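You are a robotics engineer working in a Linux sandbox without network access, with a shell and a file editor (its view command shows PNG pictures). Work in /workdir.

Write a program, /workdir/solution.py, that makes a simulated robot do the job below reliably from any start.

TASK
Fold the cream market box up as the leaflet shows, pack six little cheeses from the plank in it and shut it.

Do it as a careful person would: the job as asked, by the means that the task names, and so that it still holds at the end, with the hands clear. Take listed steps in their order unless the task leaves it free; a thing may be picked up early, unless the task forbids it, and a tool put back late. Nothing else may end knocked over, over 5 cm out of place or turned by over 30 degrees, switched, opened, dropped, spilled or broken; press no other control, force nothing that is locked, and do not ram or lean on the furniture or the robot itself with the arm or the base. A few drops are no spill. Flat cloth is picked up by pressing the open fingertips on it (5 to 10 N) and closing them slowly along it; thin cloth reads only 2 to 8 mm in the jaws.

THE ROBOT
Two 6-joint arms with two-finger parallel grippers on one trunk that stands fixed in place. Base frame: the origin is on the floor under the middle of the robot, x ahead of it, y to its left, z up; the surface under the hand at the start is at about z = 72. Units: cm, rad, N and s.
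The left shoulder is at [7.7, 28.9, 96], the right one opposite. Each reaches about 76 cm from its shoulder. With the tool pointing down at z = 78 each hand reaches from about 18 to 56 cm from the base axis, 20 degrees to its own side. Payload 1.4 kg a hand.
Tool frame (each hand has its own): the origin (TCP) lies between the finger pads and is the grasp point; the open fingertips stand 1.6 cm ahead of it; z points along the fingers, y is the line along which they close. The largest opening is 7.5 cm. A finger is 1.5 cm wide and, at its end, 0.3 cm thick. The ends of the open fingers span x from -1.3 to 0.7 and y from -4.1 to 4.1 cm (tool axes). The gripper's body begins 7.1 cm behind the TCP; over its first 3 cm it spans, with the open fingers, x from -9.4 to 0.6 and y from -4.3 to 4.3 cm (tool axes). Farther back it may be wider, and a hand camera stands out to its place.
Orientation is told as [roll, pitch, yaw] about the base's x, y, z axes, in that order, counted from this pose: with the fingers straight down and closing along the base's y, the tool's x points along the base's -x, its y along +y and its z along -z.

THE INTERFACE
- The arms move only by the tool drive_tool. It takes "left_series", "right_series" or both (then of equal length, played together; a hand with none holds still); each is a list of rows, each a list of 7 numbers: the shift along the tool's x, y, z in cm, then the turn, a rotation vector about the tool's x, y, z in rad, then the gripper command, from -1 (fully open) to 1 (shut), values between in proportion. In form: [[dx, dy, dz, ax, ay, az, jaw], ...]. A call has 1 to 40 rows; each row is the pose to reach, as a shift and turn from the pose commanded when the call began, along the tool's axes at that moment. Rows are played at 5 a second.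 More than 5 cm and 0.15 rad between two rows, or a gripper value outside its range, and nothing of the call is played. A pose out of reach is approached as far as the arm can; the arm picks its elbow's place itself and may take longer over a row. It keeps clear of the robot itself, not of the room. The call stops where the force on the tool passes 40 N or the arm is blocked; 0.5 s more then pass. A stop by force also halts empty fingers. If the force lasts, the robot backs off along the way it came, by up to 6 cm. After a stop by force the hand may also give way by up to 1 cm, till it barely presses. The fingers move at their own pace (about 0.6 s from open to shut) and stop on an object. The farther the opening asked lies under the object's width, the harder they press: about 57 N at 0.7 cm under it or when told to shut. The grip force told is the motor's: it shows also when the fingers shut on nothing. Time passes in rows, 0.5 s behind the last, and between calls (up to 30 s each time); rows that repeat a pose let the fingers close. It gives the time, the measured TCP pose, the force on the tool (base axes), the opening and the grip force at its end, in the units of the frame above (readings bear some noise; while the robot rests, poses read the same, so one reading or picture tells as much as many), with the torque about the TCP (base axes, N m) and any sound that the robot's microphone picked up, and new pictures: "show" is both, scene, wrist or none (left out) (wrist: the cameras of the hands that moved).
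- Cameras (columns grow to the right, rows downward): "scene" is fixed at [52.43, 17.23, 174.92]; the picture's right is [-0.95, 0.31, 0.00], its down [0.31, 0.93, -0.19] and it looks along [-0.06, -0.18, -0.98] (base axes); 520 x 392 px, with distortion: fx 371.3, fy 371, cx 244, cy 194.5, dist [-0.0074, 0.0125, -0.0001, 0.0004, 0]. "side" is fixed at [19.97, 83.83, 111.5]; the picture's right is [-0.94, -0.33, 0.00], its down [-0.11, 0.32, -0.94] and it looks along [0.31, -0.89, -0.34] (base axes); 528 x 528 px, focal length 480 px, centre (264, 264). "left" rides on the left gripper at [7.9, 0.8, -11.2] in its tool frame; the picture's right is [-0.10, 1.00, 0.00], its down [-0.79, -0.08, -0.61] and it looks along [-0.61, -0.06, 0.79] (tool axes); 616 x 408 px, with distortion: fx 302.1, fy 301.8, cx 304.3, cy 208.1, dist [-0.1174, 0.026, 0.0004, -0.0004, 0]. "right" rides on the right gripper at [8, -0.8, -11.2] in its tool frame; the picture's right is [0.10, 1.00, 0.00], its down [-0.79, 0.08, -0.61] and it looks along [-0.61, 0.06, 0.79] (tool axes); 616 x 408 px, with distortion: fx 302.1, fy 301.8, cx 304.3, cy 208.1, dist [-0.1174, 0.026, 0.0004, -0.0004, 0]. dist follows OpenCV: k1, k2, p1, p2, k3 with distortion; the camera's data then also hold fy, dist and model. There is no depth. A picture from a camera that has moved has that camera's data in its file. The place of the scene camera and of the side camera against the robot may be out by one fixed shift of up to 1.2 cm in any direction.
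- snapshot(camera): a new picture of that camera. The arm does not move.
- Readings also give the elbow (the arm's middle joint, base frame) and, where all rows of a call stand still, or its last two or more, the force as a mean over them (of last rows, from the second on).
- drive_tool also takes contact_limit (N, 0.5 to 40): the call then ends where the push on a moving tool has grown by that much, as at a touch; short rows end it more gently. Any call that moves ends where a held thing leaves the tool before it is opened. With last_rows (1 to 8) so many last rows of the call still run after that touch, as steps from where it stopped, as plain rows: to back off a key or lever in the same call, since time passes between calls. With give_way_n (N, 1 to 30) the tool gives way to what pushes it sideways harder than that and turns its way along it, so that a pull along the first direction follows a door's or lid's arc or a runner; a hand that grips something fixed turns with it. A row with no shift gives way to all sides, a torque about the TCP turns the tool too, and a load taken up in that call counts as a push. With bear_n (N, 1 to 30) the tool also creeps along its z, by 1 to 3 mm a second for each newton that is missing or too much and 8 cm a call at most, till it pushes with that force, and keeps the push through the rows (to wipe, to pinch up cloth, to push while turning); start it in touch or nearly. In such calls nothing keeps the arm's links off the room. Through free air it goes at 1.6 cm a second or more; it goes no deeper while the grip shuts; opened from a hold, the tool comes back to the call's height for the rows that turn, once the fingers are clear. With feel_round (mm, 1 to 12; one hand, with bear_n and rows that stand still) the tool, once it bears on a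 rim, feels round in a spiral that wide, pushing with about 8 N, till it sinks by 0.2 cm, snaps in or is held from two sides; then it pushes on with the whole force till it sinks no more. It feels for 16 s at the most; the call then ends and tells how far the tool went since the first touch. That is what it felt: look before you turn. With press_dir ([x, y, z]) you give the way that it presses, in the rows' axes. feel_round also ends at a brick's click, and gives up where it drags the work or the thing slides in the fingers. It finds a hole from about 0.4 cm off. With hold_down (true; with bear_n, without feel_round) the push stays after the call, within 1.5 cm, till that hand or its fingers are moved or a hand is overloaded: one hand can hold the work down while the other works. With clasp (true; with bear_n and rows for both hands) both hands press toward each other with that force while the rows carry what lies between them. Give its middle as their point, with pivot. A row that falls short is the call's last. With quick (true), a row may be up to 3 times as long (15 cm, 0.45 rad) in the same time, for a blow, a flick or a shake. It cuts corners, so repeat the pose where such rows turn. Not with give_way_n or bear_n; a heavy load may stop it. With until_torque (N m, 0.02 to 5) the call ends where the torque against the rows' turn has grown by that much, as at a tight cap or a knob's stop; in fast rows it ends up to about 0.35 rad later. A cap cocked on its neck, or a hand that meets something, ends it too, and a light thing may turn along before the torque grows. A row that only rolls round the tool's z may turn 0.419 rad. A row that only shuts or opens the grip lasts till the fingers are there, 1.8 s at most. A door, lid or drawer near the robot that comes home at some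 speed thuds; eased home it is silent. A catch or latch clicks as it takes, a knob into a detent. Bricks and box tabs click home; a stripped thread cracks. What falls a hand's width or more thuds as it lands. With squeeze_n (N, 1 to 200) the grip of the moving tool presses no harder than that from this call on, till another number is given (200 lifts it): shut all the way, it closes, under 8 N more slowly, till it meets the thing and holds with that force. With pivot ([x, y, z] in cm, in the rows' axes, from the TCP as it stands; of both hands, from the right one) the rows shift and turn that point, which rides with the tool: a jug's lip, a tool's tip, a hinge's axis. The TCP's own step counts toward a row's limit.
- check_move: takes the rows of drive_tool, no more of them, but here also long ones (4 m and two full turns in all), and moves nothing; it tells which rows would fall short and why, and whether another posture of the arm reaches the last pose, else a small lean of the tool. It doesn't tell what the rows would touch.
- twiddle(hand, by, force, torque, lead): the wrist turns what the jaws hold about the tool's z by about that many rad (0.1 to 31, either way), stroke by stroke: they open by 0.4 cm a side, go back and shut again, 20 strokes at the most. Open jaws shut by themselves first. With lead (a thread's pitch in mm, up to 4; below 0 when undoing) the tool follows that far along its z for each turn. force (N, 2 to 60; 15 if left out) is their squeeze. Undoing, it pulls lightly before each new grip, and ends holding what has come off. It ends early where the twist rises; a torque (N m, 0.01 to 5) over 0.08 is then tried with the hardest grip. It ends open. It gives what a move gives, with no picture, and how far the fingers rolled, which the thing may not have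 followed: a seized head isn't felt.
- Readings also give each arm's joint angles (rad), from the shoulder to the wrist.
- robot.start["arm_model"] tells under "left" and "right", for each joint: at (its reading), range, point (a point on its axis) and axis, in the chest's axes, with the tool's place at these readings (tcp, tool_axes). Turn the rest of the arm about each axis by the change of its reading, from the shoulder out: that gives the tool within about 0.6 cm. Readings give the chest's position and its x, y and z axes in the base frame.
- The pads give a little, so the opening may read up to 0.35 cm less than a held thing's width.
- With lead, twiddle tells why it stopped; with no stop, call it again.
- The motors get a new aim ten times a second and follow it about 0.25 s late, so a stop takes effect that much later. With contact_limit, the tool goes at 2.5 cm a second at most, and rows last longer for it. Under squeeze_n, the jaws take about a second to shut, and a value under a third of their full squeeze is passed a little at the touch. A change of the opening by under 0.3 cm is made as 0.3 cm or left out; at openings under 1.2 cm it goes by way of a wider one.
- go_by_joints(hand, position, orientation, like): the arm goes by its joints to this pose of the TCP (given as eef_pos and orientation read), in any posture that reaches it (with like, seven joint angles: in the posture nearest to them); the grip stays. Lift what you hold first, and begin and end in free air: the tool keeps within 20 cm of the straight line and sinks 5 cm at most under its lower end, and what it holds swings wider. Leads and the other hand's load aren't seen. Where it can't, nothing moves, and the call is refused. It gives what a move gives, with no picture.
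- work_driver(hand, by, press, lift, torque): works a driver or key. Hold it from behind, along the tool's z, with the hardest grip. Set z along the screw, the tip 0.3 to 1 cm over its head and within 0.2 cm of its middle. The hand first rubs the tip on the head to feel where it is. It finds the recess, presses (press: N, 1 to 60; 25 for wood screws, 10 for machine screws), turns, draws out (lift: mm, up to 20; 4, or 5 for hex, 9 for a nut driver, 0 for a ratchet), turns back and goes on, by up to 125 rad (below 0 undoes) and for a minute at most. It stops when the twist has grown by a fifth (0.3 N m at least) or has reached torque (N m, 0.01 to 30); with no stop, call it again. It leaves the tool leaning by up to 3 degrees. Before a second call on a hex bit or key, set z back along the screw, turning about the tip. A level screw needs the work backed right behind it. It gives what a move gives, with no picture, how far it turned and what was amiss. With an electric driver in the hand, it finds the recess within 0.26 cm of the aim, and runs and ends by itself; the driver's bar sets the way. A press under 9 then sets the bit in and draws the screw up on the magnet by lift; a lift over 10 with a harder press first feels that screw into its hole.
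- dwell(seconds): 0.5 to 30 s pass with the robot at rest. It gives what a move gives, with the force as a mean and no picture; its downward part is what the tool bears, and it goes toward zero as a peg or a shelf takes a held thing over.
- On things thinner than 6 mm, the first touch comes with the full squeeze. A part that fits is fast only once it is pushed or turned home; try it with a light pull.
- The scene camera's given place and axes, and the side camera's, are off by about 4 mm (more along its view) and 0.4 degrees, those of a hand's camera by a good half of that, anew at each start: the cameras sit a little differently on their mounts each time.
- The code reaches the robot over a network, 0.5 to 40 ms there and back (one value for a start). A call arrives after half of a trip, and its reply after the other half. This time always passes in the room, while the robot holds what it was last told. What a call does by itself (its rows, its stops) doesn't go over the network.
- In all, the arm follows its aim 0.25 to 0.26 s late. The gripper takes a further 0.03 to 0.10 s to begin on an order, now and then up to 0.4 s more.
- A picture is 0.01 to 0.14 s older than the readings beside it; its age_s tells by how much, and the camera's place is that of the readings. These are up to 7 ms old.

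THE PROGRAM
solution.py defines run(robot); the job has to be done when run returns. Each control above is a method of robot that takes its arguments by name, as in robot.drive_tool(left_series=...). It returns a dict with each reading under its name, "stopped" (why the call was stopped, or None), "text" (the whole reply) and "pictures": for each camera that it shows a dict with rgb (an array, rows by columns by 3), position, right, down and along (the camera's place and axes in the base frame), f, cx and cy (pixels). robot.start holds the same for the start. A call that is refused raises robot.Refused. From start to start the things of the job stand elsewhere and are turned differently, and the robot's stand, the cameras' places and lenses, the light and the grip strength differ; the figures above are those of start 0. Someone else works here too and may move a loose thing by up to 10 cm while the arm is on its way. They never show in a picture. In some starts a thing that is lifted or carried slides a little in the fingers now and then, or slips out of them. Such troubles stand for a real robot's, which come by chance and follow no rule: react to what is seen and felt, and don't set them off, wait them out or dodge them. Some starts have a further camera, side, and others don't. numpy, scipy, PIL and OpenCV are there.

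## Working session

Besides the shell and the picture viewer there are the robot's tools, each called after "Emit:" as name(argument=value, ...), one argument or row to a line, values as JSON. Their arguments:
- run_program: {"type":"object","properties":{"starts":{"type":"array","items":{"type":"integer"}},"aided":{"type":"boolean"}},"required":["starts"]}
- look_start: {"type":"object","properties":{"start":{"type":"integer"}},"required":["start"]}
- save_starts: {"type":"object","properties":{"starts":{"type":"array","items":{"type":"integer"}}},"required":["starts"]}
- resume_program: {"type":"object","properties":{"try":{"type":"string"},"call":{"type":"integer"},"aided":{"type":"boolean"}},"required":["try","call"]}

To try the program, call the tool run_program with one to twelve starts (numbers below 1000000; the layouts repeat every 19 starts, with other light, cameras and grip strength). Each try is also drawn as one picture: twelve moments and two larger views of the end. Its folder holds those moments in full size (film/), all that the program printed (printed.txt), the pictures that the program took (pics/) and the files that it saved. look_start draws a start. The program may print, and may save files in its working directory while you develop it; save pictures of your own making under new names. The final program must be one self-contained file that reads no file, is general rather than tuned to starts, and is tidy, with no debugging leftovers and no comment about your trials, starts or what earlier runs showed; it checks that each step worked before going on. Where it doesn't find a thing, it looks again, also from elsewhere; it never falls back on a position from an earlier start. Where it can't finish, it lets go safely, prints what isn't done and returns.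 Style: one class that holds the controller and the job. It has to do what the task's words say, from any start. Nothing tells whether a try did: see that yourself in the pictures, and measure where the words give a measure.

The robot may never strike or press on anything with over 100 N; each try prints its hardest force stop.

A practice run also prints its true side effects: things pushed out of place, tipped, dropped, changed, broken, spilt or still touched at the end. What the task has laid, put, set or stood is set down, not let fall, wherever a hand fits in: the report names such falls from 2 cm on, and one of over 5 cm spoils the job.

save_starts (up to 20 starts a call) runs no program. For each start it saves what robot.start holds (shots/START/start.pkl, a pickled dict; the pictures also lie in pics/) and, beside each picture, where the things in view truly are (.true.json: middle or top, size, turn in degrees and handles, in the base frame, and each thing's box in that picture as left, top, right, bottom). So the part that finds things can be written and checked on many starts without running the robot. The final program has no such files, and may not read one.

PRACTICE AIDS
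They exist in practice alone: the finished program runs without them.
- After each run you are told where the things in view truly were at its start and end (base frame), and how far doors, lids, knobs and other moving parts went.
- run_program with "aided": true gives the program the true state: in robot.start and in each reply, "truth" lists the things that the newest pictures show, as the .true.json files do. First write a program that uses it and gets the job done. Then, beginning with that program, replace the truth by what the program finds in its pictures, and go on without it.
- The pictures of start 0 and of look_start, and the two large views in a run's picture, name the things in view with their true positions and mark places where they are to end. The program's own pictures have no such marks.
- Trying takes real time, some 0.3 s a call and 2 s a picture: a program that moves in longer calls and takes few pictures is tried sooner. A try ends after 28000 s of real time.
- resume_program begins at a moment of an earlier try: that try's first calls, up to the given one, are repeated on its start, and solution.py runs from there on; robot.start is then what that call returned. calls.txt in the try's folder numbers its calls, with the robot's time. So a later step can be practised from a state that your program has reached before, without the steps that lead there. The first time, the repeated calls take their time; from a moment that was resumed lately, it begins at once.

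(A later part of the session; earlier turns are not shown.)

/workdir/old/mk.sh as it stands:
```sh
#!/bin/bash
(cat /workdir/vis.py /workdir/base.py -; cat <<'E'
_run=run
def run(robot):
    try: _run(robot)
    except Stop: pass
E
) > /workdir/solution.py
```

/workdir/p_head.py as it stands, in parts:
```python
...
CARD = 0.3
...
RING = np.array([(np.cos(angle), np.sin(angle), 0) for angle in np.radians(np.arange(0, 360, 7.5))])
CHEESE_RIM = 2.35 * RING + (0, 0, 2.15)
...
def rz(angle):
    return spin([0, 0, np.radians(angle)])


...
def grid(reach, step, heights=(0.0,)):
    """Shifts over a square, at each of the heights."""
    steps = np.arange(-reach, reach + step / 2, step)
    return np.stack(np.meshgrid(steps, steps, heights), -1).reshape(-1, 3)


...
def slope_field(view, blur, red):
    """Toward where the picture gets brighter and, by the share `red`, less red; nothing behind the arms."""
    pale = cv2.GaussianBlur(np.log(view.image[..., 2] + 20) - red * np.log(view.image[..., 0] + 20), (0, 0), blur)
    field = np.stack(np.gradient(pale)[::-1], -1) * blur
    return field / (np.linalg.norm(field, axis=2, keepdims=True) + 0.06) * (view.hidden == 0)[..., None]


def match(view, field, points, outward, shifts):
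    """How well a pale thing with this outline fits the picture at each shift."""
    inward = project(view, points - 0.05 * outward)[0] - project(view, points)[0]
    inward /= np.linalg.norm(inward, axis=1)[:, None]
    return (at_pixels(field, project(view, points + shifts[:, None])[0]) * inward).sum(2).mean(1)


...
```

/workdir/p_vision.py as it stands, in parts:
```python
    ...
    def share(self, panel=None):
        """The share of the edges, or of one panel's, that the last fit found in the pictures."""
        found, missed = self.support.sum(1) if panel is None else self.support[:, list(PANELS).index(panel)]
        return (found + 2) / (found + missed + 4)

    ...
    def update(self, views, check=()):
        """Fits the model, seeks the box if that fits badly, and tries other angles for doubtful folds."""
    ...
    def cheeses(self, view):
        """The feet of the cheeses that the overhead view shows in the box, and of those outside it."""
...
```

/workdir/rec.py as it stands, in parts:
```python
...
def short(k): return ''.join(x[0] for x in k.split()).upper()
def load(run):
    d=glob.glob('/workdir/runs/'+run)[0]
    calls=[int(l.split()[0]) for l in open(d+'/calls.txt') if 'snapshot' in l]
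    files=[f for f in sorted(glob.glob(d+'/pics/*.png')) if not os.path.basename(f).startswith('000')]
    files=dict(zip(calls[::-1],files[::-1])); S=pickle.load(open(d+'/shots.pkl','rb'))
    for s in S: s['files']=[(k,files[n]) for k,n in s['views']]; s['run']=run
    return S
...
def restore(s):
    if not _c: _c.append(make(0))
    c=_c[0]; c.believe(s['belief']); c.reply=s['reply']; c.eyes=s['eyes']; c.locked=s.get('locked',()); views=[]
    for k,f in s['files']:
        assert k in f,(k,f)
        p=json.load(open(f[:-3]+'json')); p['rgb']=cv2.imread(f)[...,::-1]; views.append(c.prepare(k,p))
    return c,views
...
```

```bash
cd /workdir && cat p_job.py
```

```text
    # ----------------------------------------------------------------- grips

    def on_panel(self, grip, angles=None, width=None, back=0.0):
        """The way for a grip, or so far back from it, with some folds at other angles than now."""
        turn, shift = panel_frames({**self.angles, **(angles or {})})[grip.panel]
        along, camera = rz(grip.heading)[:, 0], grip.side * rz(grip.heading)[:, 1]
        point = turn @ (np.array([*grip.spot, grip.depth]) - back * along) + shift
        return Way(point, turn @ np.column_stack([camera, np.cross(along, camera), along]), width)

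    def folded(self, hand, angle, rise=0.0):
        """The way at which a hand has the panel that it holds at this angle."""
        grip = self.grips[hand]
        return raised(self.on_panel(grip, {grip.panel: angle}), rise)

    def approach(self, **hovers):
        """Goes to ways near the box and looks, till the box is where it was thought to be."""
        for _ in range(3):
            self.move(**{hand: [hover()] for hand, hover in hovers.items()})
            self.look()
            if self.share() < 0.6:
                raise Failed("the box is not seen")
            if all(np.linalg.norm(self.where(hand, hover().tip) - hover().point) < 2.5 for hand, hover in hovers.items()):
                return
        raise Failed("the box keeps moving")

    def pinch(self, hand, grip, way, squeeze=50):
        self.act(hand, [way._replace(width=0)] * 6, squeeze_n=squeeze)
        self.grips[hand] = grip
        self.check_grip(hand)

    def check_grip(self, hand):
        if not 0.1 < self.reply[hand + "_grip_width"] < 1.3:
            raise Failed(f"the {hand} hand has no hold")

    def take(self, hand, grip, squeeze=50):
        """Comes down on a standing panel along its faces and pinches it."""
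        def way(height):
            up = panel_frames(self.angles)[grip.panel][0] @ np.cross((0, 0, 1), PANELS[grip.panel].axis)
            return shifted(self.on_panel(grip, width=4.5), height * up)

        self.approach(**{hand: partial(way, 7)})
        self.act(hand, [way(4.5), way(0)], step=1.5)
        self.pinch(hand, grip, way(0), squeeze)

    def hold(self, hand, grip, squeeze=50):
        """Has a hand hold a wall upright."""
        if self.grips[hand] != grip:
            self.release(hand)
            self.take(hand, grip, squeeze)
            self.act(hand, [self.folded(hand, 89)])
            self.expect({grip.panel: 88}, 2)

    def release(self, hand, width=3.2, rise=7.0):
        """Opens a hand that holds a wall and lifts it off."""
        grip, way = self.grips[hand], self.here(hand)._replace(width=width)
        if grip:
            self.grips[hand] = None
            self.act(hand, [way] * 3 + [raised(way, rise)], step=1.5)
            self.expect({grip.panel: self.angles[grip.panel] - 3}, 4)

    def carry(self, hand, x, y, yaw, way=None):
        """Slides the box over the table by the wall that a hand holds."""
        way, held, now = way or self.folded(hand, 89), self.here(hand), (self.origin, self.yaw)
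        self.origin, self.yaw = np.array([x, y, TABLE]), yaw
        try:
            self.act(hand, [way], step=1)
        finally:
            self.origin, self.yaw = now
            self.follow(hand, held)
        self.check_grip(hand)

    def follow(self, hand, held):
        """Moves the box's place along with a hand that held it by this way."""
        place, turn = self.pose(hand)
        self.yaw += np.degrees(unspin(turn @ (rz(self.yaw) @ held.turn).T)[2])
        self.origin[:2] += (place + turn @ np.array(TIP) - self.to_world(held.point))[:2]
        self.doubt(0.4, 1.5)

    def verify(self, name, low, high):
        """Looks whether a fold has come out as it should."""
        self.look(check=[name])
        self.require(name, low, high)

    def require(self, name, low, high):
        if not low <= self.angles[name] <= high:
            raise Failed(f"the {name} stands at {self.angles[name]:.0f} degrees")

    # ----------------------------------------------------------------- sides

    def lift_blank(self):
        """The right hand pins the right side, and the left hand tips the blank up on that side's crease."""
        if self.angles["right side"] > 14:
            return
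        hinge, thumb = np.array([0, -9.65, 0]), (-0.6, 3.75, 1.6)
        along, skew = np.clip(self.yaw / 8, -3, 3.5), np.interp(self.yaw, (-35, -15, 15, 35), (12, 0, 0, -12))
        grip = side_grip("left", 30 + skew, along)
        away = self.to_world(hinge)[:2] - (6, -30)
        bearing = np.degrees(np.arctan2(away[1], away[0])) - self.yaw
        pin = lean((bearing + 90) / 2, np.interp(np.hypot(*away), (45, 62), (15, 40)), 90)
        start = rz(-12) @ rx(-15)

        def pinning(z, force=(0, 0, 0)):
            return Way((0, -10.6, z), pin, 0, force=force)

        def edge(v, z, force=(0, 0, 0)):
            return Way((along, v, z), rz(min(skew, 0)) @ start @ DOWN, OPEN, thumb, force)

        def arc(angle, turn, push, radius=24.2):
            out = rx(angle)[:, 1]
            return Way(hinge + radius * out + (along, 0, 0), rz(min(skew, 0)) @ turn @ DOWN, tip=thumb, force=-push * out)

        def lifted(angle, fold=27):
            return tipped(self.on_panel(grip, {"left side": fold}), hinge, rx(angle))

        self.approach(left=partial(edge, 15.8, 8), right=partial(pinning, 8))
        self.move([edge(15.5, 1.5)], [pinning(1.2), pinning(0.5, (0, 0, -3)), pinning(0.5, (0, 3, -13))], step=1.5)
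        self.move([edge(15.5, -0.9), edge(13.2, -0.7), edge(14.5, 0, (0, -7.5, -3))], step=0.7)
        self.move([arc(7, start, 7.5), arc(11, start @ ry(-30), 6.5), arc(13, rz(10) @ rx(-35) @ ry(-30), 5.5),
                   arc(13, rx(-55) @ ry(-25), 3), arc(10, rx(-55) @ ry(-25), 0, 21.3)], step=1.2)
        self.move([lifted(9, 26)._replace(width=width) for width in (6, 4.5, 3, 1.5)], squeeze_n=40)
        self.pinch("left", grip, lifted(9, 26), 40)
        self.move([lifted(angle) for angle in sweep(9, 50, 7)], step=1.5)
        self.wait(6)
        self.move([lifted(angle) for angle in sweep(50, 25, 8)], step=1.5)
        self.move(right=[pinning(0.5, (0, 0, -3)), Way((0, -9, 8), pin), Way((-2, -20, 13), pin)], step=1.5)
        self.move([lifted(15, 30), lifted(5, 35)] + [self.folded("left", angle, -0.6) for angle in sweep(40, 70)], step=1.5)
        self.expect({"left side": 68, "right side": 24}, 4)
        self.doubt(0.7, 2)
        self.check_grip("left")
        self.verify("right side", 14, 90)

    def scoop_side(self, hand):
        """Slips a finger under a side that stands off the table and pinches it."""
        sign, name, grip = SIGN[hand], hand + " side", side_grip(hand, 30)

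        def way(u, v, z):
            return Way((u, sign * v, z), self.on_panel(grip, {name: 38}).turn, 4.5, (0, sign * 2.25, 1.6))

        self.approach(**{hand: partial(way, -1, 17.5, 7)})
        self.require(name, 12, 55)
        self.act(hand, [way(-1, 17.5, 3), way(-0.5, 16.5, 0.6), way(0, 11.8, 0.4), self.on_panel(grip, {name: 60}, 3)],
                 step=1.2)
        self.pinch(hand, grip, self.on_panel(grip, {name: 60}), 40)
        self.expect({name: 59}, 3)

    def raise_side(self, hand, pose):
        """Lays a side far over the floor for a while, so that it stays up."""
        name = hand + " side"
        if not self.grips[hand] and self.angles[name] < 50:
            self.scoop_side(hand)
        elif not self.grips[hand]:
            self.take(hand, side_grip(hand, 30), 40)
        if self.grips[OTHER[hand]]:
            self.release(OTHER[hand])
            self.park(OTHER[hand])
        self.carry(hand, *pose, self.folded(hand, self.angles[name], 0.2))
        self.act(hand, [self.folded(hand, angle, -0.7) for angle in sweep(self.angles[name], 142)], step=1)
        self.wait(12)
        self.act(hand, [self.folded(hand, angle, -0.3) for angle in sweep(142, 88)], step=1)
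        self.follow(hand, self.folded(hand, 88))
        self.expect({name: 88}, 3)
        self.check_grip(hand)

    def fold_ear(self, hand, end, first, pose):
        """One hand folds an ear far in for a while, as the other one holds the opposite side."""
        sign, other = SIGN[hand], OTHER[hand]
        name, side = hand + (" back ear" if end > 0 else " front ear"), hand + " side"
        grip, first = Grip(name, (end * 10.0, sign * 12.0), -sign * 90, -sign * end), max(first, self.angles[name])

        def way(angle, wall=72, width=None, back=0.0):
            return self.on_panel(grip, {name: angle, side: wall}, width, back)

        def start(height):
            return raised(way(first, 72, 4.5)._replace(point=self.on_panel(grip).point), height)

        if self.grips[hand]:
            self.carry(hand, 39, 12, 4)
        if not self.grips[other]:
            self.hold(other, side_grip(other, -10 if other == "left" else 30))
        self.release(hand)
        self.carry(other, *pose)
        self.approach(**{hand: partial(start, 6)})
        self.require(side, 55, 100)
        self.act(hand, [start(3), start(0)], step=1.5)
        self.pinch(hand, grip, way(first, 68), 30)
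        self.act(hand, [way(angle) for angle in sweep(first, 140, 6)], step=1)
        self.check_grip(hand)
        self.wait(10)
        self.act(hand, [way(angle) for angle in sweep(140, 95, 6)], step=1)
        self.check_grip(hand)
        self.grips[hand] = None
        self.act(hand, [way(95, 74, 3.0)] * 3 + [way(95, 74, 3.0, 6)], step=1.5)
        self.expect({name: 82, side: 73}, 4)
        self.verify(name, 65, 110)

    # ----------------------------------------------------------------- walls

    def pitch(self, hinge, top, drift):
        """Stands the box up on a crease for a while, so that the table folds what lies beyond it."""
        held = {hand: self.folded(hand, 89) for hand in HANDS if self.grips[hand]}

        def swing(angles):
            self.move(**{hand: [shifted(tipped(way, (hinge, 0, 0), ry(angle)), (-angle * drift, 0, 0)) for angle in angles]
                         for hand, way in held.items()}, step=2)

        swing(sweep(0, top, 4))
        self.wait(10)
        swing(sweep(top, 0, 4))
        self.doubt(0.5, 2)
        for hand in held:
            self.check_grip(hand)

    def raise_front(self):
        if self.angles["front wall"] > 20:
            return
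        self.hold("left", side_grip("left", -10))
        self.carry("left", 37, 12, 0)
        self.hold("right", side_grip("right", -10))
        self.pitch(-7.15, -63, 0.19)
        self.expect({"front wall": 30}, 4)
        self.release("right")
        self.move(right=[Way((-2, -20, 14), rx(18) @ rz(45) @ DOWN)])
        self.verify("front wall", 20, 90)

    def roll_front(self):
        """A fingertip pushes the front wall up and its inner wall over, and the fingers pinch the two together."""
        def way(u, z, width, tilt=0.0, outer=0.3, force=(0, 0, 0)):
            return Way((u, -3, z), rx(18) @ ry(-tilt) @ rz(90) @ DOWN, width, (0, -width / 2 - outer, 1.6), force)

        def behind(u, z, force=0.0):
            return way(u + OPEN, z, OPEN, 0, 0, (force, 0, 0))

        def edge(angle, gap=0.0, lift=0.0):
            sin, cos = np.sin(np.radians(angle)), np.cos(np.radians(angle))
            return way(-7.3 - 10.9 * cos - gap, 10.4 * sin - 1.9 + lift, 0, np.interp(angle, (30, 70), (10, 20)),
                       force=(np.interp(angle, (30, 90), (0, 2.5)), 0, 0))

        def over(angle):
            sin, cos = np.sin(np.radians(angle)), np.cos(np.radians(angle))
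            u = -7.15 + 4.7 * sin - 0.2 * cos + np.interp(angle, (0, 20), (0, 0.5))
            push = np.interp(angle, (0, 20), (2.5, 4.5))
            return way(u, 5.05 + 4.2 * cos + 0.2 * sin, np.interp(angle, (0, 60), (0, 6.0)),
                       np.interp(angle, (0, 70), (20, 0)), 0.3, (push * cos, 0, -push * sin))

        def inward(angle):
            sin, cos = np.sin(np.radians(angle)), np.cos(np.radians(angle))
            u = -6.45 + 3.6 * sin - 0.15 * cos
            return way(u, 5.0 + 3.6 * cos + 0.15 * sin, u + 7.4 + np.interp(angle, (100, 130), (1.4, 0)), 0, 0,
                       (0, 0, -np.interp(angle, (100, 125, 150), (6, 8, 4))))

        self.hold("left", side_grip("left", -10))
        self.carry("left", 47.5, 12, 0)
        self.clicks = 0
        if self.angles["wall top"] + self.angles["inner wall"] < 60:
            self.approach(right=lambda: edge(self.angles["front wall"], 1.2, 9))
            start, held = self.angles["front wall"], self.here("left")
            self.move(right=[edge(start, 1.2, 4), edge(start, 1.2, -0.5)], step=1.5)
            self.move(right=[edge(angle) for angle in sweep(start, 90, 5)], step=1.2)
            self.move(right=[over(angle) for angle in sweep(0, 70, 8)], step=0.8)
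            self.follow("left", held)
            self.move(right=[inward(100)], step=0.8)
        else:
            self.approach(right=partial(behind, -11.8, 10))
            held = self.here("left")
            self.move(right=[behind(-11.8, 3), behind(-9.5, 3.6), behind(-7.3, 4.3, 2), inward(112)], step=0.8)
        self.follow("left", held)
        self.move(right=[inward(angle) for angle in sweep(106, 145, 6)], step=0.8)
        self.lock_tabs()

    def lock_tabs(self):
        """The right hand pinches the double wall, and the left one presses on it till its tabs click into the floor."""
        def way(z, width, down=0.0, u=-6.8):
            return Way((u, -3, z), rx(18) @ rz(90) @ DOWN, width, TIP, (0, 0, -down))

        def press(z, down=0.0, v=6.5):
            return Way((-6.8, v, z), rx(-22) @ DOWN, 0, (-0.3, 0, 1.6), (0, 0, -down))

        self.move(right=[way(0.7, 3.8, 2.5, -5.4)] * 3 + [way(0.7, 2.8, 1, -6.0)] * 2, step=0.8)
        self.move(right=[way(*pose) for pose in np.linspace((2.0, 2.8), (3.4, 0.4), 6)] + [way(3.4, 0)] * 4, squeeze_n=40)
        self.check_grip("right")
        self.move(right=[way(2.6, 0)] * 3, squeeze_n=10)
        self.release("left")
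        self.move([press(9, v=9), press(7), press(5.4)], step=1.2)
        for push in (12, 18, 24, 30, 35):
            if self.clicks < 2:
                self.move([press(5.3, push)] * 4)
        self.move([press(5.4), press(9, v=9), press(11, v=12)], [way(2.6, 2.5)] * 12 + [way(7, 2.5)], step=1.5)
        self.move(right=[Way((-8, -25, 16), rz(20) @ DOWN)])
        self.expect({"left front ear": 89.5, "right front ear": 89.5, "left side": 89, "right side": 89}, 0.7)
        self.expect({"front wall": 89.5, "wall top": 80, "inner wall": 99}, 0.7)
        if self.clicks < 2:
            self.expect({"front wall": 51, "wall top": 53, "inner wall": 63}, 4)
            self.expect({"left front ear": 83, "right front ear": 83, "left side": 84, "right side": 84}, 3)
        self.verify("front wall", 85, 95)
        self.locked = ("front wall", "wall top", "inner wall", "left side", "right side", "left front ear", "right front ear")

    def raise_back(self):
        if self.angles["back wall"] > 18:
            return
        self.hold("left", side_grip("left", 48, 2.0), 200)
        self.carry("left", 47.5, 12, 0)
        self.pitch(7.15, 76, 0.25)
        self.expect({"back wall": 29, "lid": 2}, 4)
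        self.verify("back wall", 18, 90)

    # ------------------------------------------------------------------- lid

    def bring(self, pose, height):
        """The right hand slides the box to a pose by its front wall, unless it stands near there."""
        if np.linalg.norm(self.origin[:2] - pose[:2]) < 3.5 and abs(self.yaw - pose[2]) < 10:
            return False
        self.hold("right", front_grip(height))
        self.release("left")
        self.park("left")
        self.carry("right", *pose, self.folded("right", 89, -0.4))
        self.release("right")
        self.park("right")
        return True

    def fold_lid_part(self, grip, first, final, pose, onward):
        """The left hand folds a wing or the flap far over for a while, and slides the box onward by it."""
        name = grip.panel

        def way(angle, wall, width=None, back=0.0):
            return self.on_panel(grip, {name: angle, "back wall": wall, "lid": 0}, width, back)

        def start(back, height=0.0):
            turned = way(max(first, self.angles[name]), self.angles["back wall"] + self.angles["lid"], 5.5)
            return raised(turned._replace(point=self.on_panel(grip, back=back).point), height)

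        self.bring(pose, 2.2)
        self.approach(left=partial(start, 4.5, 6))
        first = max(first, self.angles[name])
        self.move([start(4.5), start(0)], step=1.5)
        self.pinch("left", grip, start(0))
        self.move([way(*angles) for angles in np.linspace((first, self.angles["back wall"]), (50, 0), 5)], step=1)
        self.move([raised(way(angle, 0), -0.5) for angle in sweep(50, final)], step=1)
        self.check_grip("left")
        self.wait(12)
        self.move([raised(way(angle, 0), -0.2) for angle in sweep(final, 92)], step=1)
        self.expect({name: 0.58 * final, "back wall": 26, "lid": 2}, 5)
        for stage in onward:
            self.carry("left", *stage, way(92, 0))
        self.move([way(92, wall) for wall in sweep(0, 24, 6)], step=1)
        self.grips["left"] = None
        self.move([way(92, 24, 5.5)] * 3 + [way(92, 24, 5.5, 5)], step=1.5)
        self.doubt(0.8, 3)
        self.verify(name, 0.5 * final, 110)

    # --------------------------------------------------------------- cheeses

    def pack(self):
        """Sets cheeses into the free slots, and strays into theirs, till the overhead view shows six in place."""
        def gap(foot, slot):
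            return np.linalg.norm(self.to_box(foot) - slot)

        self.park("left")
        for _ in range(14):
            self.move(right=[self.fixed((34, -32, 90), DOWN, OPEN)])
            packed, loose = self.cheeses(self.look()[0])
            if len(packed) == len(SLOTS):
                return
            if self.bring(PACKING, 3.2):
                continue
            free = [slot for slot in SLOTS if all(gap(foot, slot) > 1.3 for foot in packed)]
            strays = [foot for foot in packed if all(gap(foot, slot) > 1.3 for slot in SLOTS)]
            if strays:
                slot = min(free, key=partial(gap, strays[0]))
                held = self.take_cheese(strays[0], self.cheese_turn(self.to_box(strays[0])), 6.3, [TABLE + CARD])
            elif loose:
                slot, held = free[0], self.take_loose(loose)
            else:
                raise Failed("no further cheese is seen")
            if held:
                self.put_cheese(slot)
        raise Failed("not all cheeses are in the box")

    @staticmethod
    def cheese_turn(slot):
        """The hand leans along the rows of cheeses, and away from the front wall."""
        return ry(10 if slot[0] < 0 else 0) @ lean(90, 26, 90)

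    def take_loose(self, loose):
        """Takes the cheese nearest to the box, with the fingers where its neighbours leave room."""
        foot, *others = sorted(loose, key=lambda foot: np.linalg.norm(foot - self.origin))

        def room(azimuth):
            tips = foot + np.outer((-4.1, 4.1), rz(azimuth)[:, 1])
            return min([4.0] + [np.linalg.norm(tips - other, axis=1).min() for other in others])

        bearing = np.degrees(np.arctan2(foot[1] + 30, foot[0] - 6))
        azimuth = max(bearing + np.array([35, 20, 50, 5, 65, -15]), key=room) - self.yaw
        return self.take_cheese(foot, lean(azimuth, 26, azimuth), OPEN, [PLANK, TABLE])

    def take_cheese(self, foot, turn, width, heights):
        """Looks at a cheese twice on the way down, then grips it gently and lifts it. Tells whether it is held."""
        def way(height, width=width):
            return Way(self.to_box(foot) + (0, 0, height), turn, width, CHEESE_TIP)

        for height in (8, 5.5):
            self.move(right=[way(height)])
            foot, before = self.sight_cheese(foot, heights), foot
            if foot is None or height < 8 and np.linalg.norm(foot - before) > 1.0:
                self.move(right=[raised(self.here("right"), 4)])
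                return False
            heights = [foot[2]]
        self.move(right=[way(3.5), way(0.3)], step=1.5)
        self.move(right=[way(0.3, 0)], squeeze_n=5)
        if self.has_cheese():
            self.move(right=[way(3, 0), way(CARRY + TABLE - foot[2], 0)], step=1.5)
        else:
            self.move(right=[way(0.3)] * 3 + [way(8)], step=1.5)
        return self.has_cheese()

    def has_cheese(self):
        return 4.4 < self.reply["right_grip_width"] < 5.5 and self.widths["right"] == 0

    def put_cheese(self, slot):
        """Carries a cheese in over the right side, lowers it clear of its neighbours and slides it home."""
        above, low = slot * (1.15, 1.08, 0), 1.3 if slot[0] < 0 else 0.9

        def way(spot, z, width=None):
            return Way((*spot[:2], z), self.cheese_turn(slot), width, CHEESE_TIP)

        if self.where("right")[1] < -15:
            self.move(right=[way((above[0], -16), CARRY)])
        if self.has_cheese():
            self.approach(right=partial(way, above, CARRY))
        if self.has_cheese():
            self.move(right=[way(above, CARRY), way(above, 6), way(above, low + 1.6), way(slot, low)], step=0.9)
            self.move(right=[way(slot, low, 5.7)] * 3 + [way(slot * (1.15, 1, 0), 4.5), way(above, 9)], step=1)

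    # -------------------------------------------------------------- shutting

    def raise_lid(self):
        """The left hand lifts the lid and swings it over the box, which the right one keeps from sliding."""
        def under(slope, wall, v=9.2, tilt=68, drop=0.0):
            return Way(on_lid(slope, wall, 11, v) - (0, 0, drop), rx(-tilt) @ DOWN, 0, (0.7, -1.5, -1.8))

        def beside(v, drop):
            return under(self.angles["back wall"] + self.angles["lid"], self.angles["back wall"], v, drop=drop)

        self.hold("right", front_grip(3.2))
        self.carry("right", 40, 10, 30)
        self.approach(left=partial(beside, 16, -4))
        stages = [stage for stage in ((40, 38), (55, 50)) if stage[1] > self.angles["back wall"]] + [(72, 64, 8.5, 75)]
        self.move([beside(15, 1.2), beside(9.2, 1.2)] + [under(*stage) for stage in stages], step=1.2)
        self.expect({"back wall": 64, "lid": max(8, self.angles["lid"])}, 5)
        self.release("right", 3, 4)
        self.look()
        self.move(right=[backstop(-9, 8), backstop(-9, 3), backstop(-7.3, 3)], step=1.5)
        self.move([lid_push(85, 72, 10.5, 72, v=2), lid_push(100, 82, 10, 65, 0, 1.5), lid_push(115, 88, 9, 55, 0.5, 2)], step=1)
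        self.expect({"back wall": 88, "lid": 25}, 5)
        self.doubt(1.5, 6)
        self.look()
        self.move([lid_push(130, 90, 8, 50, 1.5, 2), lid_push(148, 90, 7, 45, 1.5, 1)], step=1)
        self.move(right=[backstop(-8.3, 3.5), backstop(-8.8, 7)], step=1)
        self.expect({"back wall": 89, "lid": 58}, 4)
        self.doubt(0.7, 3)

    def shut(self):
        """The right hand tucks the flap in behind the front wall, as the left one presses the lid home."""
        def tuck(fold, force, gap=0.0):
            u, _, z = on_lid(154, 90, 13.25, 0) + ry(-154 - fold) @ (4.15, 0, 0)
            return backstop(u - gap, z - 1.0, 22, force=force)

        if self.angles["back wall"] + self.angles["lid"] < 125:
            self.raise_lid()
        else:
            self.approach(left=partial(lid_push, 130, 90, 8), right=partial(backstop, -11, 9, v=-4))
        self.verify("lid", 40, 100)
        flap = min(75, self.angles["lid flap"])
        self.move([lid_push(155, 90, 7.5, 48, 1.5, 1)], step=0.6)
        self.move(right=[tuck(flap, 0, 0.7), tuck(75, 0.3), tuck(88, 1), tuck(100, 1.5), tuck(107, 1.8)], step=0.6)
        self.move([lid_push(163, 90, 7.5, 48, 5, 1), lid_push(170, 90, 7.5, 48, 8, 1)], step=0.6)
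        self.move(right=[backstop(-8.5, 6.3), backstop(-9, 9, v=-12)], step=1)
        self.move([lid_push(180, 90, 8, 45, 7, 1)], step=0.6)
        self.wait(12)
        self.move([lid_push(180, 90, 8), lid_push(165, 90, 8), lid_push(140, 90, 10)], step=0.6)
        self.expect({"back wall": 88, "lid": 92, "lid flap": 88}, 4)
        self.doubt(0.5, 2)
        self.survey("lid", "back wall")
        self.require("lid", 84, 100)

    # ------------------------------------------------------------------- job

    def calibrate(self):
        """Finds the blank, and learns the arms' errors by looking at it from many sides."""
        self.park(*HANDS)
        view = self.view("scene")
        self.search(view, 18)
        self.update([view])
        if self.share() < 0.7:
            raise Failed("the blank is not seen")
        for hand in HANDS:
            views = []
            for point, *turn in VIEWS[hand]:
                self.travel(**{hand: self.fixed(point, lean(*turn))})
                views.append(self.look(hand)[1])
            self.sight_fingertips(views)
            self.park(hand)

    def survey(self, *check):
        """Looks at the box with both hands clear of it."""
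        self.travel(**{hand: self.fixed(point, lean(*turn), OPEN) for hand, (point, *turn) in LOOKOUTS.items()})
        self.look(*HANDS, check=check)

    def let_go(self):
        """Opens both hands, draws them back and raises them from the shoulders."""
        for hand in HANDS:
            way, self.grips[hand] = self.here(hand), None
            way = way._replace(width=min(OPEN, self.reply[hand + "_grip_width"] + 2.5))
            with suppress(Failed):
                self.act(hand, [way] * 3 + [shifted(way, -4 * way.turn[:, 2])], step=1.5)
            place, turn = self.pose(hand)
            _, _, points, axes = self.forward(hand, self.joints(hand))
            lift = spin(axes[1] * max(0, TABLE + 19 - place[2]) / np.cross(axes[1], place - points[1])[2])
            with suppress(Failed):
                self.act(hand, [self.fixed(points[1] + lift @ (place + turn @ TIP - points[1]), lift @ turn)], step=1.5)

    def steps(self):
        wings = [Grip("right lid wing", (19.5, -11.6), 65, 1), Grip("left lid wing", (19.5, 11.6), -62, -1)]
        flap = Grip("lid flap", (27.7, -5.0), -142, -1)
        return {
            "find the blank": self.calibrate,
            "lift the blank": self.lift_blank,
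            "raise the left side": partial(self.raise_side, "left", (42, 19, 3)),
            "raise the right side": partial(self.raise_side, "right", (38, 12, 23)),
            "fold the left back ear": partial(self.fold_ear, "left", 1, 0, (41, 14, 18)),
            "fold the left front ear": partial(self.fold_ear, "left", -1, 25, (46, 14, 22)),
            "fold the right front ear": partial(self.fold_ear, "right", -1, 15, (44, 14, -8)),
            "fold the right back ear": partial(self.fold_ear, "right", 1, 0, (39, 13, -8)),
            "raise the front wall": self.raise_front,
            "roll the front wall in": self.roll_front,
            "raise the back wall": self.raise_back,
            "fold the right wing": partial(self.fold_lid_part, wings[0], 25, 154, (37, 24.5, -20), [(37, 17, 0)]),
            "fold the left wing": partial(self.fold_lid_part, wings[1], 25, 154, (37, 17, 0), [(42, 11, 73)]),
            "fold the flap": partial(self.fold_lid_part, flap, 12, 125, (42, 11, 73), [(37, 11, 40), PACKING]),
            "pack the cheeses": self.pack,
            "shut the lid": self.shut}

    def attempt(self, title, step):
        """Does a step, and after a failure lets go, looks at what there is and does it again."""
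        for again in range(4):
            try:
                if again:
                    self.survey()
                step()
                return True
            except Failed as failure:
                print(f"Failed to {title}: {failure}.")
                self.let_go()
                self.doubt(1.5, 5)
        return False

    def run(self):
        steps = self.steps()
        for index, (title, step) in enumerate(steps.items()):
            if not self.attempt(title, step):
                print("Not done:", ", ".join(list(steps)[index:]))
                return
        print("The box is folded, packed and shut.")
```

```bash
cd /workdir && cat dev.py mk.sh ed.py rec.py dry.py; ls runs | tail -30; ls old
```

```text
# ---------------------------------------------------------------- development only
import pickle, glob, copy, os, sys, time
np.set_printoptions(precision=2,suppress=True,linewidth=200)
LOG=open('log.txt','w')
def log(*a): print(*a,file=LOG,flush=True)
def f1(v): return '('+' '.join('%.1f'%x for x in v).replace('-0.0','0').replace('0.0','0')+')' if max(map(abs,v))<9.9 else '('+' '.join('%.1f'%x for x in v)+')'
def short(k): return ''.join(x[0] for x in k.split()).upper()
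class Halt(Exception): pass
def caller():
    f=sys._getframe(2)
    while f.f_code.co_name in('move','act','travel','look','update','swing','check_arrival','verify'): f=f.f_back
    return '%s+%d'%(f.f_code.co_name,f.f_lineno-f.f_code.co_firstlineno)
class Dev(BoxPacker):
    def __init__(s,robot,resume=None,until=None,tries=4):
        s.n=0; s.states={}; s.true={}; s.shots=[]; s.tbox=None; s.seen={}; s.ch=[]; s.title=None; s.t0=time.time()
        if resume:
            s.locked=(); s.adrift=set()
            s.robot=robot; key=robot.start['time_s']; found=[]
            for run,call in resume if isinstance(resume,list) else [resume]:
                for d in glob.glob('/workdir/runs/%s*/state.pkl'%run):
                    S=pickle.load(open(d,'rb'))
                    if call in S: found.append((abs(S[call]['reply']['time_s']-key),call,{k:v for k,v in S.items() if k<=call}))
            _,call,s.states=min(found,key=lambda x:x[0])
            s.__dict__.update(copy.deepcopy(s.states[call])); s.n=call; s.grips={h:g and Grip(*g) for h,g in s.grips.items()}
            if 'mock' in robot.start: s.reply=robot.setpose(s.reply)
            elif 'left_eef_pos' in robot.start: s.reply=robot.start
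        else: super().__init__(robot)
        s.mock='mock' in robot.start; s.until=until; s.tries=tries; s.t0=time.time(); s.note(robot.start)
    def save(s):
        d={k:v for k,v in s.__dict__.items() if k not in('robot','states','reply','shots','debug')}
        d['reply']={k:v for k,v in s.reply.items() if k not in('pictures','arm_model','truth')}
        d['grips']={h:g and tuple(g) for h,g in s.grips.items()}
        s.states[s.n]=copy.deepcopy(d)
    def finish(s):
        pickle.dump(s.states,open('state.pkl','wb')); pickle.dump(s.shots,open('shots.pkl','wb')); log('END real %.0f robot %.0f'%(time.time()-s.t0,s.reply['time_s']),time.strftime('%X'))
    def note(s,reply):
        t=reply.get('truth'); s.seen={}; s.ch=[]
        for x in (t['things'] if isinstance(t,dict) else t) if t else []:
            if x['name']=='cream market box': s.tbox=x
            if x['name']=='little cheese': s.ch.append(x)
            if 'now' in x: s.seen[x['name'][17:]]=x['now']
        s.true.update(s.seen)
    def call(s,control,**a):
        s.n+=1; super().call(control,**a); s.note(s.reply)
    def status(s,all=True):
        if not s.tbox or s.mock: return ''
        t=' B%s%+.0f'%(f1(s.to_box(s.tbox['centre'])[:2]),s.tbox['yaw']+90-s.yaw)+('/%d'%s.tbox['tilt'] if s.tbox['tilt']>1 else '')
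        if all:
            old=getattr(s,'told',{}); new={k:v for k,v in s.seen.items() if abs(v-old.get(k,0))>2.5}; s.told={**old,**new}
            return t+' '+' '.join('%s=%.0f'%(short(k),v) for k,v in new.items())
        return t+' '+' '.join('%s=%.0f%+.0f'%(short(k),v,s.angles[k]-v) for k,v in s.seen.items() if abs(s.angles[k]-v)>3.5)
    def wait(s,t):
        super().wait(t); s.save()
    def move(s,left=None,right=None,**k):
        try: super().move(left,right,**k)
        finally:
            t=''
            for h,w in zip(HANDS,(left,right)):
                if not w: continue
                p=s.where(h,w[-1].tip); t+=' %s%s d%s F(%d %d %d)'%(h[0],f1(p),f1(p-w[-1].point),*np.round(rz(-s.yaw)@s.reply[h+'_force']))
                g=s.reply[h+'_grip_width']
                if abs(g-s.widths[h])>.12: t+=' w%.2f'%g
            extra=[l for l in s.reply['text'].split('\n') if not l.startswith(('time','left_','right_','chest','truth','stop')) and 'joints allow' not in l and 'picture' not in l]
            log('%d %s'%(s.n,caller())+t+s.status(),'!!'+s.reply['stopped'] if s.reply['stopped'] else '',*['!!'+e for e in extra if e]); s.save()
    def view(s,name):
        s.n+=1
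        if s.mock: s.robot.snapshot(camera=name); return SimpleNamespace(name=name)
        r=s.robot.snapshot(camera=name); seen=s.seen; s.note(r); s.seen={**seen,**s.seen}
        v=s.prepare(name,r['pictures'][name]); v.n=s.n; s.save(); return v
    def shot(s,kind,views,**k):
        s.shots.append(dict(kind=kind,n=s.n,views=[(v.name,v.n) for v in views],belief=s.belief(),reply={k:v for k,v in s.reply.items() if k not in('pictures','text')},seen=dict(s.seen),true=dict(s.true),box=s.tbox,cheeses=s.ch,eyes=s.eyes,**k))
    def update(s,views,check=()):
        if s.mock: s.support[0]=99; s.save(); return
        s.shot('look',views,locked=s.locked,check=check); t=time.time(); o=np.r_[s.origin[:2],s.yaw]
        super().update(views,check)
        log('%d   look %s %.2f/%d moved%s'%(s.n,caller(),s.share(),s.support.sum(),f1(np.r_[s.origin[:2],s.yaw]-o))+s.status(False),*['%s?%.1f'%(short(k),s.share(k)) for k in PANELS if s.share(k)<.5],'slow %.0f'%(time.time()-t) if time.time()-t>2 else ''); s.save()
    def search(s,view,reach):
        if not s.mock: return super().search(view,reach)
        s.origin=np.array([*s.tbox['centre'][:2],TABLE]); s.yaw=s.tbox['yaw']+90
        if os.environ.get('POSE'): x,y,s.yaw=eval(os.environ['POSE']); s.origin[:2]=x,y
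    def sight_fingertips(s,views):
        if s.mock: return
        s.shot('tips',views); super().sight_fingertips(views); h=views[0].name; log('  calibrated',h,f1(np.degrees(s.offsets[h])),s.mounts[h][:3],np.degrees(s.mounts[h][3:]))
    def cheeses(s,view):
        if s.mock:
            k=s.k=getattr(s,'k',-1)+1; return [s.to_world(x) for x in SLOTS[:k]],[np.array([x,y,73.]) for x in(34,44,55) for y in(-8,-19.5)][k:]
        s.shot('loose',[view]); r=super().cheeses(view); g=s.to_box(s.tbox['centre'])*(1,1,0) if s.tbox else 0
        log('  packed',*[f1(s.to_box(x)[:2]) for x in r[0]],'loose',len(r[1]),'true',*[f1((s.to_box(x['centre'])-g)[:2])+('T%d'%x['tilt'] if x['tilt']>3 else '') for x in s.ch if abs(s.to_box(x['centre'])[1])<14 or x['tilt']>3]); return r
    def sight_cheese(s,foot,heights):
        if s.mock: s.view('right'); return foot
        f=super().sight_cheese(foot,heights); s.shot('cheese',[SimpleNamespace(name='right',n=s.n)],foot=foot)
        log('  cheese none') if f is None else log('  cheese',f1(f),'shift',f1(f-foot),*['true'+f1(x['centre']-f-(0,0,1.2)) for x in s.ch if np.linalg.norm(x['centre']-f)<4]); return f
    def anchor(s):
        was=set(s.adrift); super().anchor()
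        if s.adrift: log('  !!still adrift',s.adrift)
        if was: s.save()
    def attempt(s,title,step):
        if s.until=='done': raise Halt
        s.title=title; log('==',title,'t=%.0f'%s.reply['time_s']); s.save()
        def tried(n=[0]):
            if n[0]>=s.tries: raise Halt
            n[0]+=1
            try: step()
            except Failed as e: log('FAILED',title,e); raise
        ok=super().attempt(title,tried)
        if title==s.until: s.until='done'
        return ok
    def go(s,first):
        steps=s.steps(); names=list(steps)
        for title in names[names.index(first):]:
            if not s.attempt(title,steps[title]): log('GAVE UP'); return
#!/bin/bash
# usage: ./mk.sh 'Dev args' <<< body using c
cd /workdir
(cat p_head.py p_motion.py; cat p_vision.py 2>/dev/null; cat p_job.py dev.py; echo "def body(c):"; sed 's/^/    /'; cat <<E
def run(robot):
    c=Dev(robot,$1)
    try: body(c)
    except Halt: log('HALT')
    finally: c.finish()
E
) > solution.py
import re
def sub(f,a,b):
    s=open(f).read(); assert s.count(a)==1,(f,a,s.count(a)); open(f,'w').write(s.replace(a,b))
def between(f,a,b,new):
    s=open(f).read(); i=s.index(a); j=s.index(b,i) if b else len(s); open(f,'w').write(s[:i]+new+s[j:])
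H,M,V,J,D='p_head.py','p_motion.py','p_vision.py','p_job.py','dev.py'
"""recorded looks of a run: load(run) -> shots; restore(shot) -> (controller, views)"""
import sys,time,glob,json
exec(open('/workdir/lib.py').read())
def f1(v): return '('+' '.join('%.1f'%x for x in v)+')'
def f2(v): return '('+' '.join('%.2f'%x for x in v)+')'
def short(k): return ''.join(x[0] for x in k.split()).upper()
def load(run):
    d=glob.glob('/workdir/runs/'+run)[0]
    calls=[int(l.split()[0]) for l in open(d+'/calls.txt') if 'snapshot' in l]
    files=[f for f in sorted(glob.glob(d+'/pics/*.png')) if not os.path.basename(f).startswith('000')]
    files=dict(zip(calls[::-1],files[::-1])); S=pickle.load(open(d+'/shots.pkl','rb'))
    for s in S: s['files']=[(k,files[n]) for k,n in s['views']]; s['run']=run
    return S
_c=[]
def restore(s):
    if not _c: _c.append(make(0))
    c=_c[0]; c.believe(s['belief']); c.reply=s['reply']; c.eyes=s['eyes']; c.locked=s.get('locked',()); views=[]
    for k,f in s['files']:
        assert k in f,(k,f)
        p=json.load(open(f[:-3]+'json')); p['rgb']=cv2.imread(f)[...,::-1]; views.append(c.prepare(k,p))
    return c,views
def crop(v,point,cm,size=240,marks=()):
    """picture around a point, so many cm wide, with sets of points drawn in"""
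    p=project(v,np.array([point]))[0][0]; r=cm/2*v.focal[0]/np.linalg.norm(point-v.place); z=size/2/r
    M=np.array([[z,0,size/2-z*p[0]],[0,z,size/2-z*p[1]]]); im=cv2.warpAffine(np.clip(v.image,0,255).astype(np.uint8),M,(size,size),flags=cv2.INTER_CUBIC)
    for pts,col in marks:
        for q in project(v,pts)[0]: cv2.circle(im,tuple(np.round(M@(*q,1)).astype(int)),1,col,-1)
    return im[::-1,::-1].copy() if v.name in HANDS else im
def draw(c,views,H=330):
    found,change,hits=c.debug; row=[]; k=0
    for v,m in zip(views,found):
        z=2 if v.name in HANDS else 3
        im=cv2.resize(np.clip(v.image,0,255).astype(np.uint8),None,fx=z,fy=z,interpolation=cv2.INTER_CUBIC)
        cs,_=cv2.findContours(cv2.resize(v.hidden,None,fx=z,fy=z,interpolation=0),cv2.RETR_LIST,1); cv2.drawContours(im,cs,-1,(0,160,255),1)
        P=m.pixels+m.normals*(m.motion@change)[:,None]
        for p,h in zip(P,hits[k:]): cv2.circle(im,tuple(np.round((p+.5)*z-.5).astype(int)),3,(0,200,0) if h else (255,0,0),-1)
        k+=len(P)
        if v.name in HANDS: im=im[::-1,::-1]
        else:
            p=(project(v,c.to_world((5,0,0))[None])[0][0]*z).astype(int); im=np.pad(im,((400,400),(400,400),(0,0)))[p[1]+70:p[1]+730,p[0]+70:p[0]+730]
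        row.append(cv2.resize(im,(im.shape[1]*H//im.shape[0],H),interpolation=cv2.INTER_AREA))
    return np.hstack(row)
def save(out,cols=1,name='t'):
    out=[np.hstack(out[i:i+cols]) for i in range(0,len(out),cols)]
    W=max(o.shape[1] for o in out); cv2.imwrite('/workdir/tmp/%s.png'%name,np.vstack([np.pad(o,((0,0),(0,W-o.shape[1]),(0,0))) for o in out])[...,::-1])
"""dry run of solution.py on ideal arms: catches crashes and rows out of reach"""
import sys,pickle,json,runpy,os,numpy as np
sys.path.insert(0,'/workdir')
from kin import *
n=int(sys.argv[1]) if len(sys.argv)>1 else 0
LIM=float(sys.argv[2]) if len(sys.argv)>2 else 3
exec(open('/workdir/clear.py').read())
def where():
    import traceback
    f=[x for x in traceback.extract_stack() if x.filename.endswith('solution.py') and x.name not in('move','call','act','run','body','job','attempt','tried','go')]
    return '/'.join(x.name for x in f)+':%d'%f[-1].lineno
OUT={}
def say(key,worst,*a):
    if key not in OUT or worst<OUT[key][0]: OUT[key]=(worst,' '.join(map(str,a)))
class K:
    def forward(s,h,q): return ARM[h].fk(q,True)
class Robot:
    class Refused(Exception): pass
    def __init__(s):
        s.start=pickle.load(open(f'/workdir/shots/{n}/start.pkl','rb')); s.start['truth']=json.load(open(f'/workdir/shots/{n}/pics/000_scene.true.json'))['things']
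        s.start['mock']=1; s.d=dict(s.start); s.k=0; s.sync(); s.d['truth']=None
    def sync(s):
        s.P={h:(np.array(s.d[h+'_eef_pos']),rpy(*s.d[h+'_orientation'])) for h in ARM}; s.q={h:np.array(s.d[h+'_joint angles'])[[0,1,3,4,5,6]] for h in ARM}
    def drive_tool(s,**k):
        s.sq=k.get('squeeze_n',getattr(s,'sq',0)); s.k+=1; s.d=dict(s.d); tr={h:[(s.q[h],s.d[h+'_grip_width'])] for h in ARM}
        for h in ARM:
            rows=k.get(h+'_series')
            if not rows: continue
            assert len(rows)<=40; p0,Q=s.P[h]; bad=0; prev=np.zeros(7); near=99
            for i,r in enumerate(rows):
                r=np.array(r)
                if np.linalg.norm(r[:3]-prev[:3])>5 or (Rot.from_rotvec(prev[3:6]).inv()*Rot.from_rotvec(r[3:6])).magnitude()>.15: say(where()+' long',0,s.k,h,i)
                prev=r; p,R=p0+Q@r[:3],Q@Rot.from_rotvec(r[3:6]).as_matrix(); s.q[h],e=ARM[h].ik(p,R,s.q[h] if s.q[h][2]>.25 else np.r_[s.q[h][0],.9,1.1,1.2,s.q[h][4:]])
                tr[h].append((s.q[h],(1-r[6])*3.75))
                if e>bad: bad=e; at=(i,p.round(1),s.q[h].round(2))
            if bad>.1: say(where()+' short',-bad,s.k,h,'by %.1f'%bad,*at)
            s.P[h]=(p,R); s.d[h+'_eef_pos']=list(p); s.d[h+'_orientation']=list(Rot.from_matrix(R@R0).as_euler('xyz')); s.d[h+'_grip_width']=max(4.9 if s.sq==5 else .23,(1-rows[-1][6])*3.75)
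            s.d[h+'_joint angles']=list(np.insert(s.q[h],2,0))
        N=max(map(len,tr.values())); W={}
        for i in range(1,N):
            S={h:spheres(K(),h,*tr[h][min(i,len(tr[h])-1)]) for h in ARM}
            for h in ARM:
                if len(tr[h])>1:
                    g,a=body_gap(*S[h]); W[h]=min(W.get(h,(99,)),(round(g,1),NAMES[a],i))
                    q=tr[h][i][0]; m=np.degrees(np.minimum(q-ARM[h].rng[:,0],ARM[h].rng[:,1]-q)); m[2]-=12; W[h+' joint']=min(W.get(h+' joint',(99,)),(round(m.min()/3,1),'j%d'%m.argmin(),i))
                    X,kk=S[h]; z=X[:,2]-72-np.array([-9,1,2.5,1.5,3.5,4,4,4])[kk]; W[h+' table']=min(W.get(h+' table',(99,)),(round(z.min()+2,1),NAMES[kk[z.argmin()]],i))
            g,a,b=arm_gap(*S['left'],*S['right']); W['arms']=min(W.get('arms',(99,)),(round(g-1,1),NAMES[a]+'-'+NAMES[b],i))
        t=' '.join('%s %.1f %s @%d;'%(h,*w) for h,w in W.items() if w[0]<LIM)
        if t: say(where(),min(w[0] for w in W.values()),s.k,t)
        s.d['pictures']={}; s.d['text']='heard: click, click' if s.sq==10 and 'left_series' in k and s.P['left'][0][2]<79 else ''; s.d['stopped']=None; return s.d
    def setpose(s,reply):
        s.d.update(reply); s.sync(); return s.d
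    def dwell(s,**k): s.k+=1; return s.d
    def snapshot(s,camera): s.k+=1; return {'pictures':{},'text':''}
os.makedirs('/workdir/tmp/dry',exist_ok=True); os.chdir('/workdir/tmp/dry')
import warnings; warnings.simplefilter('ignore')
try: runpy.run_path('/workdir/solution.py')['run'](Robot()); print('dry ok')
finally:
    for k,v in list(OUT.items())[:45]: print(k,v[1])
056_start0
057_start0
058_start0
059_start0
060_start0
061_start0
062_start0
063_start0
063_start5
064_start12
064_start14
064_start15
064_start16
064_start4
064_start7
065_start1
065_start10
065_start11
065_start13
065_start16
065_start17
065_start18
065_start2
065_start3
065_start6
065_start8
065_start9
066_start1
066_start13
066_start6
base.py
boot.py
dev.py
dev_063.py
dev_1.py
dry.py
mk.sh
p_head.py
p_head_063.py
p_job.py
p_job_063.py
p_job_fork.py
p_job_pieces.py
p_motion.py
p_motion_063.py
p_motion_1.py
p_vision.py
p_vision_063.py
v65
vis.py
```

```bash
cd /workdir && cat > tmp/fc.py <<'E'
exec(open('/workdir/rec.py').read())
for run in ['065_start6','065_start10','065_start11','065_start8','065_start13','065_start1','065_start2','065_start3','065_start18']:
    S=[s for s in load(run) if s['kind']=='look']; s=S[-1]
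    c,views=restore(s); c.locked=("front wall", "wall top", "inner wall", "left side", "right side", "left front ear", "right front ear")
    c.update(views,["lid","back wall"])
    v=views[0]; floor=grid(7.2,0.15,[CARD]); feet=c.origin+floor[np.abs(floor[:,0])<5.5]@rz(c.yaw).T
    sc=match(v,slope_field(v,1.0,0),feet[0]+CHEESE_RIM,RING,feet-feet[0])
    print(run,s['n'],'share %.2f lid %.2f'%(c.share(),c.share('lid')),'L %.0f BW %.0f'%(c.angles['lid'],c.angles['back wall']),'true',{short(k):round(x) for k,x in s['true'].items() if k in('lid','back wall','lid flap')},'cheese max %.2f'%sc.max(),len(c.cheeses(v)[0]))
E
./mk.sh 'tries=3' <<< "c.run()"; python3 tmp/fc.py; tail -3 runs/065_start13/calls.txt; tail -22 runs/065_start13/log.txt | cut -c1-200
```

```text
065_start6 363 share 0.98 lid 0.99 L 93 BW 87 true {'BW': 88, 'L': 93, 'LF': 86} cheese max 0.35 0
065_start10 398 share 0.99 lid 0.98 L 94 BW 88 true {'BW': 87, 'L': 93, 'LF': 87} cheese max 0.34 0
065_start11 370 share 0.88 lid 0.99 L 93 BW 88 true {'BW': 88, 'L': 93, 'LF': 86} cheese max 0.33 0
065_start8 369 share 0.82 lid 0.76 L 81 BW 95 true {'BW': 90, 'L': 61, 'LF': 74} cheese max 0.78 6
065_start13 377 share 0.91 lid 0.98 L 50 BW 51 true {'BW': 90, 'L': 62, 'LF': 55} cheese max 0.78 4
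065_start1 338 share 0.96 lid 0.96 L 3 BW 24 true {'BW': 28, 'L': -1, 'LF': 74} cheese max 0.41 0
065_start2 379 share 0.51 lid 0.10 L -0 BW 29 true {'BW': 28, 'L': 0, 'LF': 74} cheese max 0.82 5
065_start3 471 share 0.97 lid 0.78 L 3 BW 27 true {'BW': 29, 'L': -1, 'LF': 74} cheese max 0.37 0
065_start18 477 share 0.97 lid 0.88 L 1 BW 30 true {'L': 0, 'BW': 31, 'LF': 74} cheese max 0.66 1
375 758.7 s snapshot
376 758.8 s snapshot
377 758.8 s snapshot
346 approach+3 l(21.5 15.6 11.7) d(0 -0.4 0.5) F(0 0 1) B(-0.3 0.3)-1  
349   look approach+4 0.92/526 moved(-0.4 0.1 -0.5) B(-0.1 0.1)-0 RFE=90-4 WT=84-49 IW=97+7 IW?0.5 
350 shut+18 l(21.7 8.8 6.7) d(0.2 -0.4 0.7) F(-1 0 -1) B(-0.1 0.1)-0  
351 shut+19 l(13.0 8.3 15.0) d(0.1 -0.2 0) F(3 0 -1) B(-0.1 0.1)-0 L=6 
352 release+5 r(-7.7 -5.9 5.7) d(-1.0 -0.2 -1.2) F(-1 0 0) B(-0.1 0)-0  
355   look shut+22 0.87/770 moved(-0.1 -0.1 0) B(0 0)+0 RFE=90-4 WT=83-48 IW=96+7 IW?0.3 slow 3
356 shut+23 r(-8.0 -0.5 2.2) d(-0.7 -0.5 -0.8) F(-2 0 1) B(0 0)+0  
357 shut+24 l(3.3 -0.1 13.9) d(-0.3 -0.1 0.6) F(2 0 -1) B(-0.9 -2.8)-8 L=23 
360   look shut+27 0.88/531 moved(0.5 -3.0 -7.8) B(0.1 0.1)-0 IW=96+8 WT=83-47 RFE=90-5 RFE?0.2 IW?0.5 
361 shut+28 l(1.0 -0.3 10.0) d(-0.3 -0.3 1.1) F(0 0 2) B(0.1 0.1)-0 L=54 
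362 shut+29 r(-9.4 -0.4 6.0) d(-0.6 -0.4 -1.0) F(1 0 -1) B(0.1 0.1)-0  
365   look shut+32 0.85/448 moved(0.1 0 0.2) B(0.1 0.1)-0 WT=83-46 IW=96+10 RFE=90-5 LFE=90+38 RFE?0.2 IW?0.4 slow 5
366 shut+33 l(0.4 -0.1 9.2) d(0 -0.1 0.8) F(0 0 3) B(0.1 0.1)-0 L=62 
367 shut+34 r(-6.3 -0.3 5.6) d(-1.0 -0.3 -0.4) F(-7 -1 5) B(0.2 0)-0 LF=84 
368 shut+35 l(0.7 -0.5 8.8) d(0.7 -0.5 1.3) F(1 2 6) B(0.2 0)-0  
369 shut+36 l(1.2 -0.7 8.4) d(1.5 -0.7 1.8) F(2 4 10) B(0.2 0)-0 L=70 LF=76 BW=84 
370 shut+37 r(-9.4 -12.4 8.3) d(-0.4 -0.4 -0.7) F(-1 1 0) B(0.2 0)-0 L=83 LF=53 BW=90 
371 shut+38 l(-0.5 0.1 5.8) d(0.3 0.1 0.5) F(1 2 7) B(0.2 0)-0 LF=38 
373 shut+40 l(-0.6 -0.1 12.1) d(-0.2 -0.1 0.4) F(-1 0 -1) B(0.2 0)-0 LF=55 L=62 
374 survey+2 l(7.1 29.5 19.0) d(0.3 -0.4 0) F(0 -1 -1) r(-14.9 -16.6 18.3) d(-0.4 0 -0.7) F(0 0 -2) B(0.2 0)-0  
377   look survey+3 0.75/444 moved(0.4 0.2 -0.3) B(-0.3 0)-0 RFE=90-5 WT=83-47 IW=96+10 BW?0.4 L?0.5 
END real 1700 robot 759 08:49:08
```

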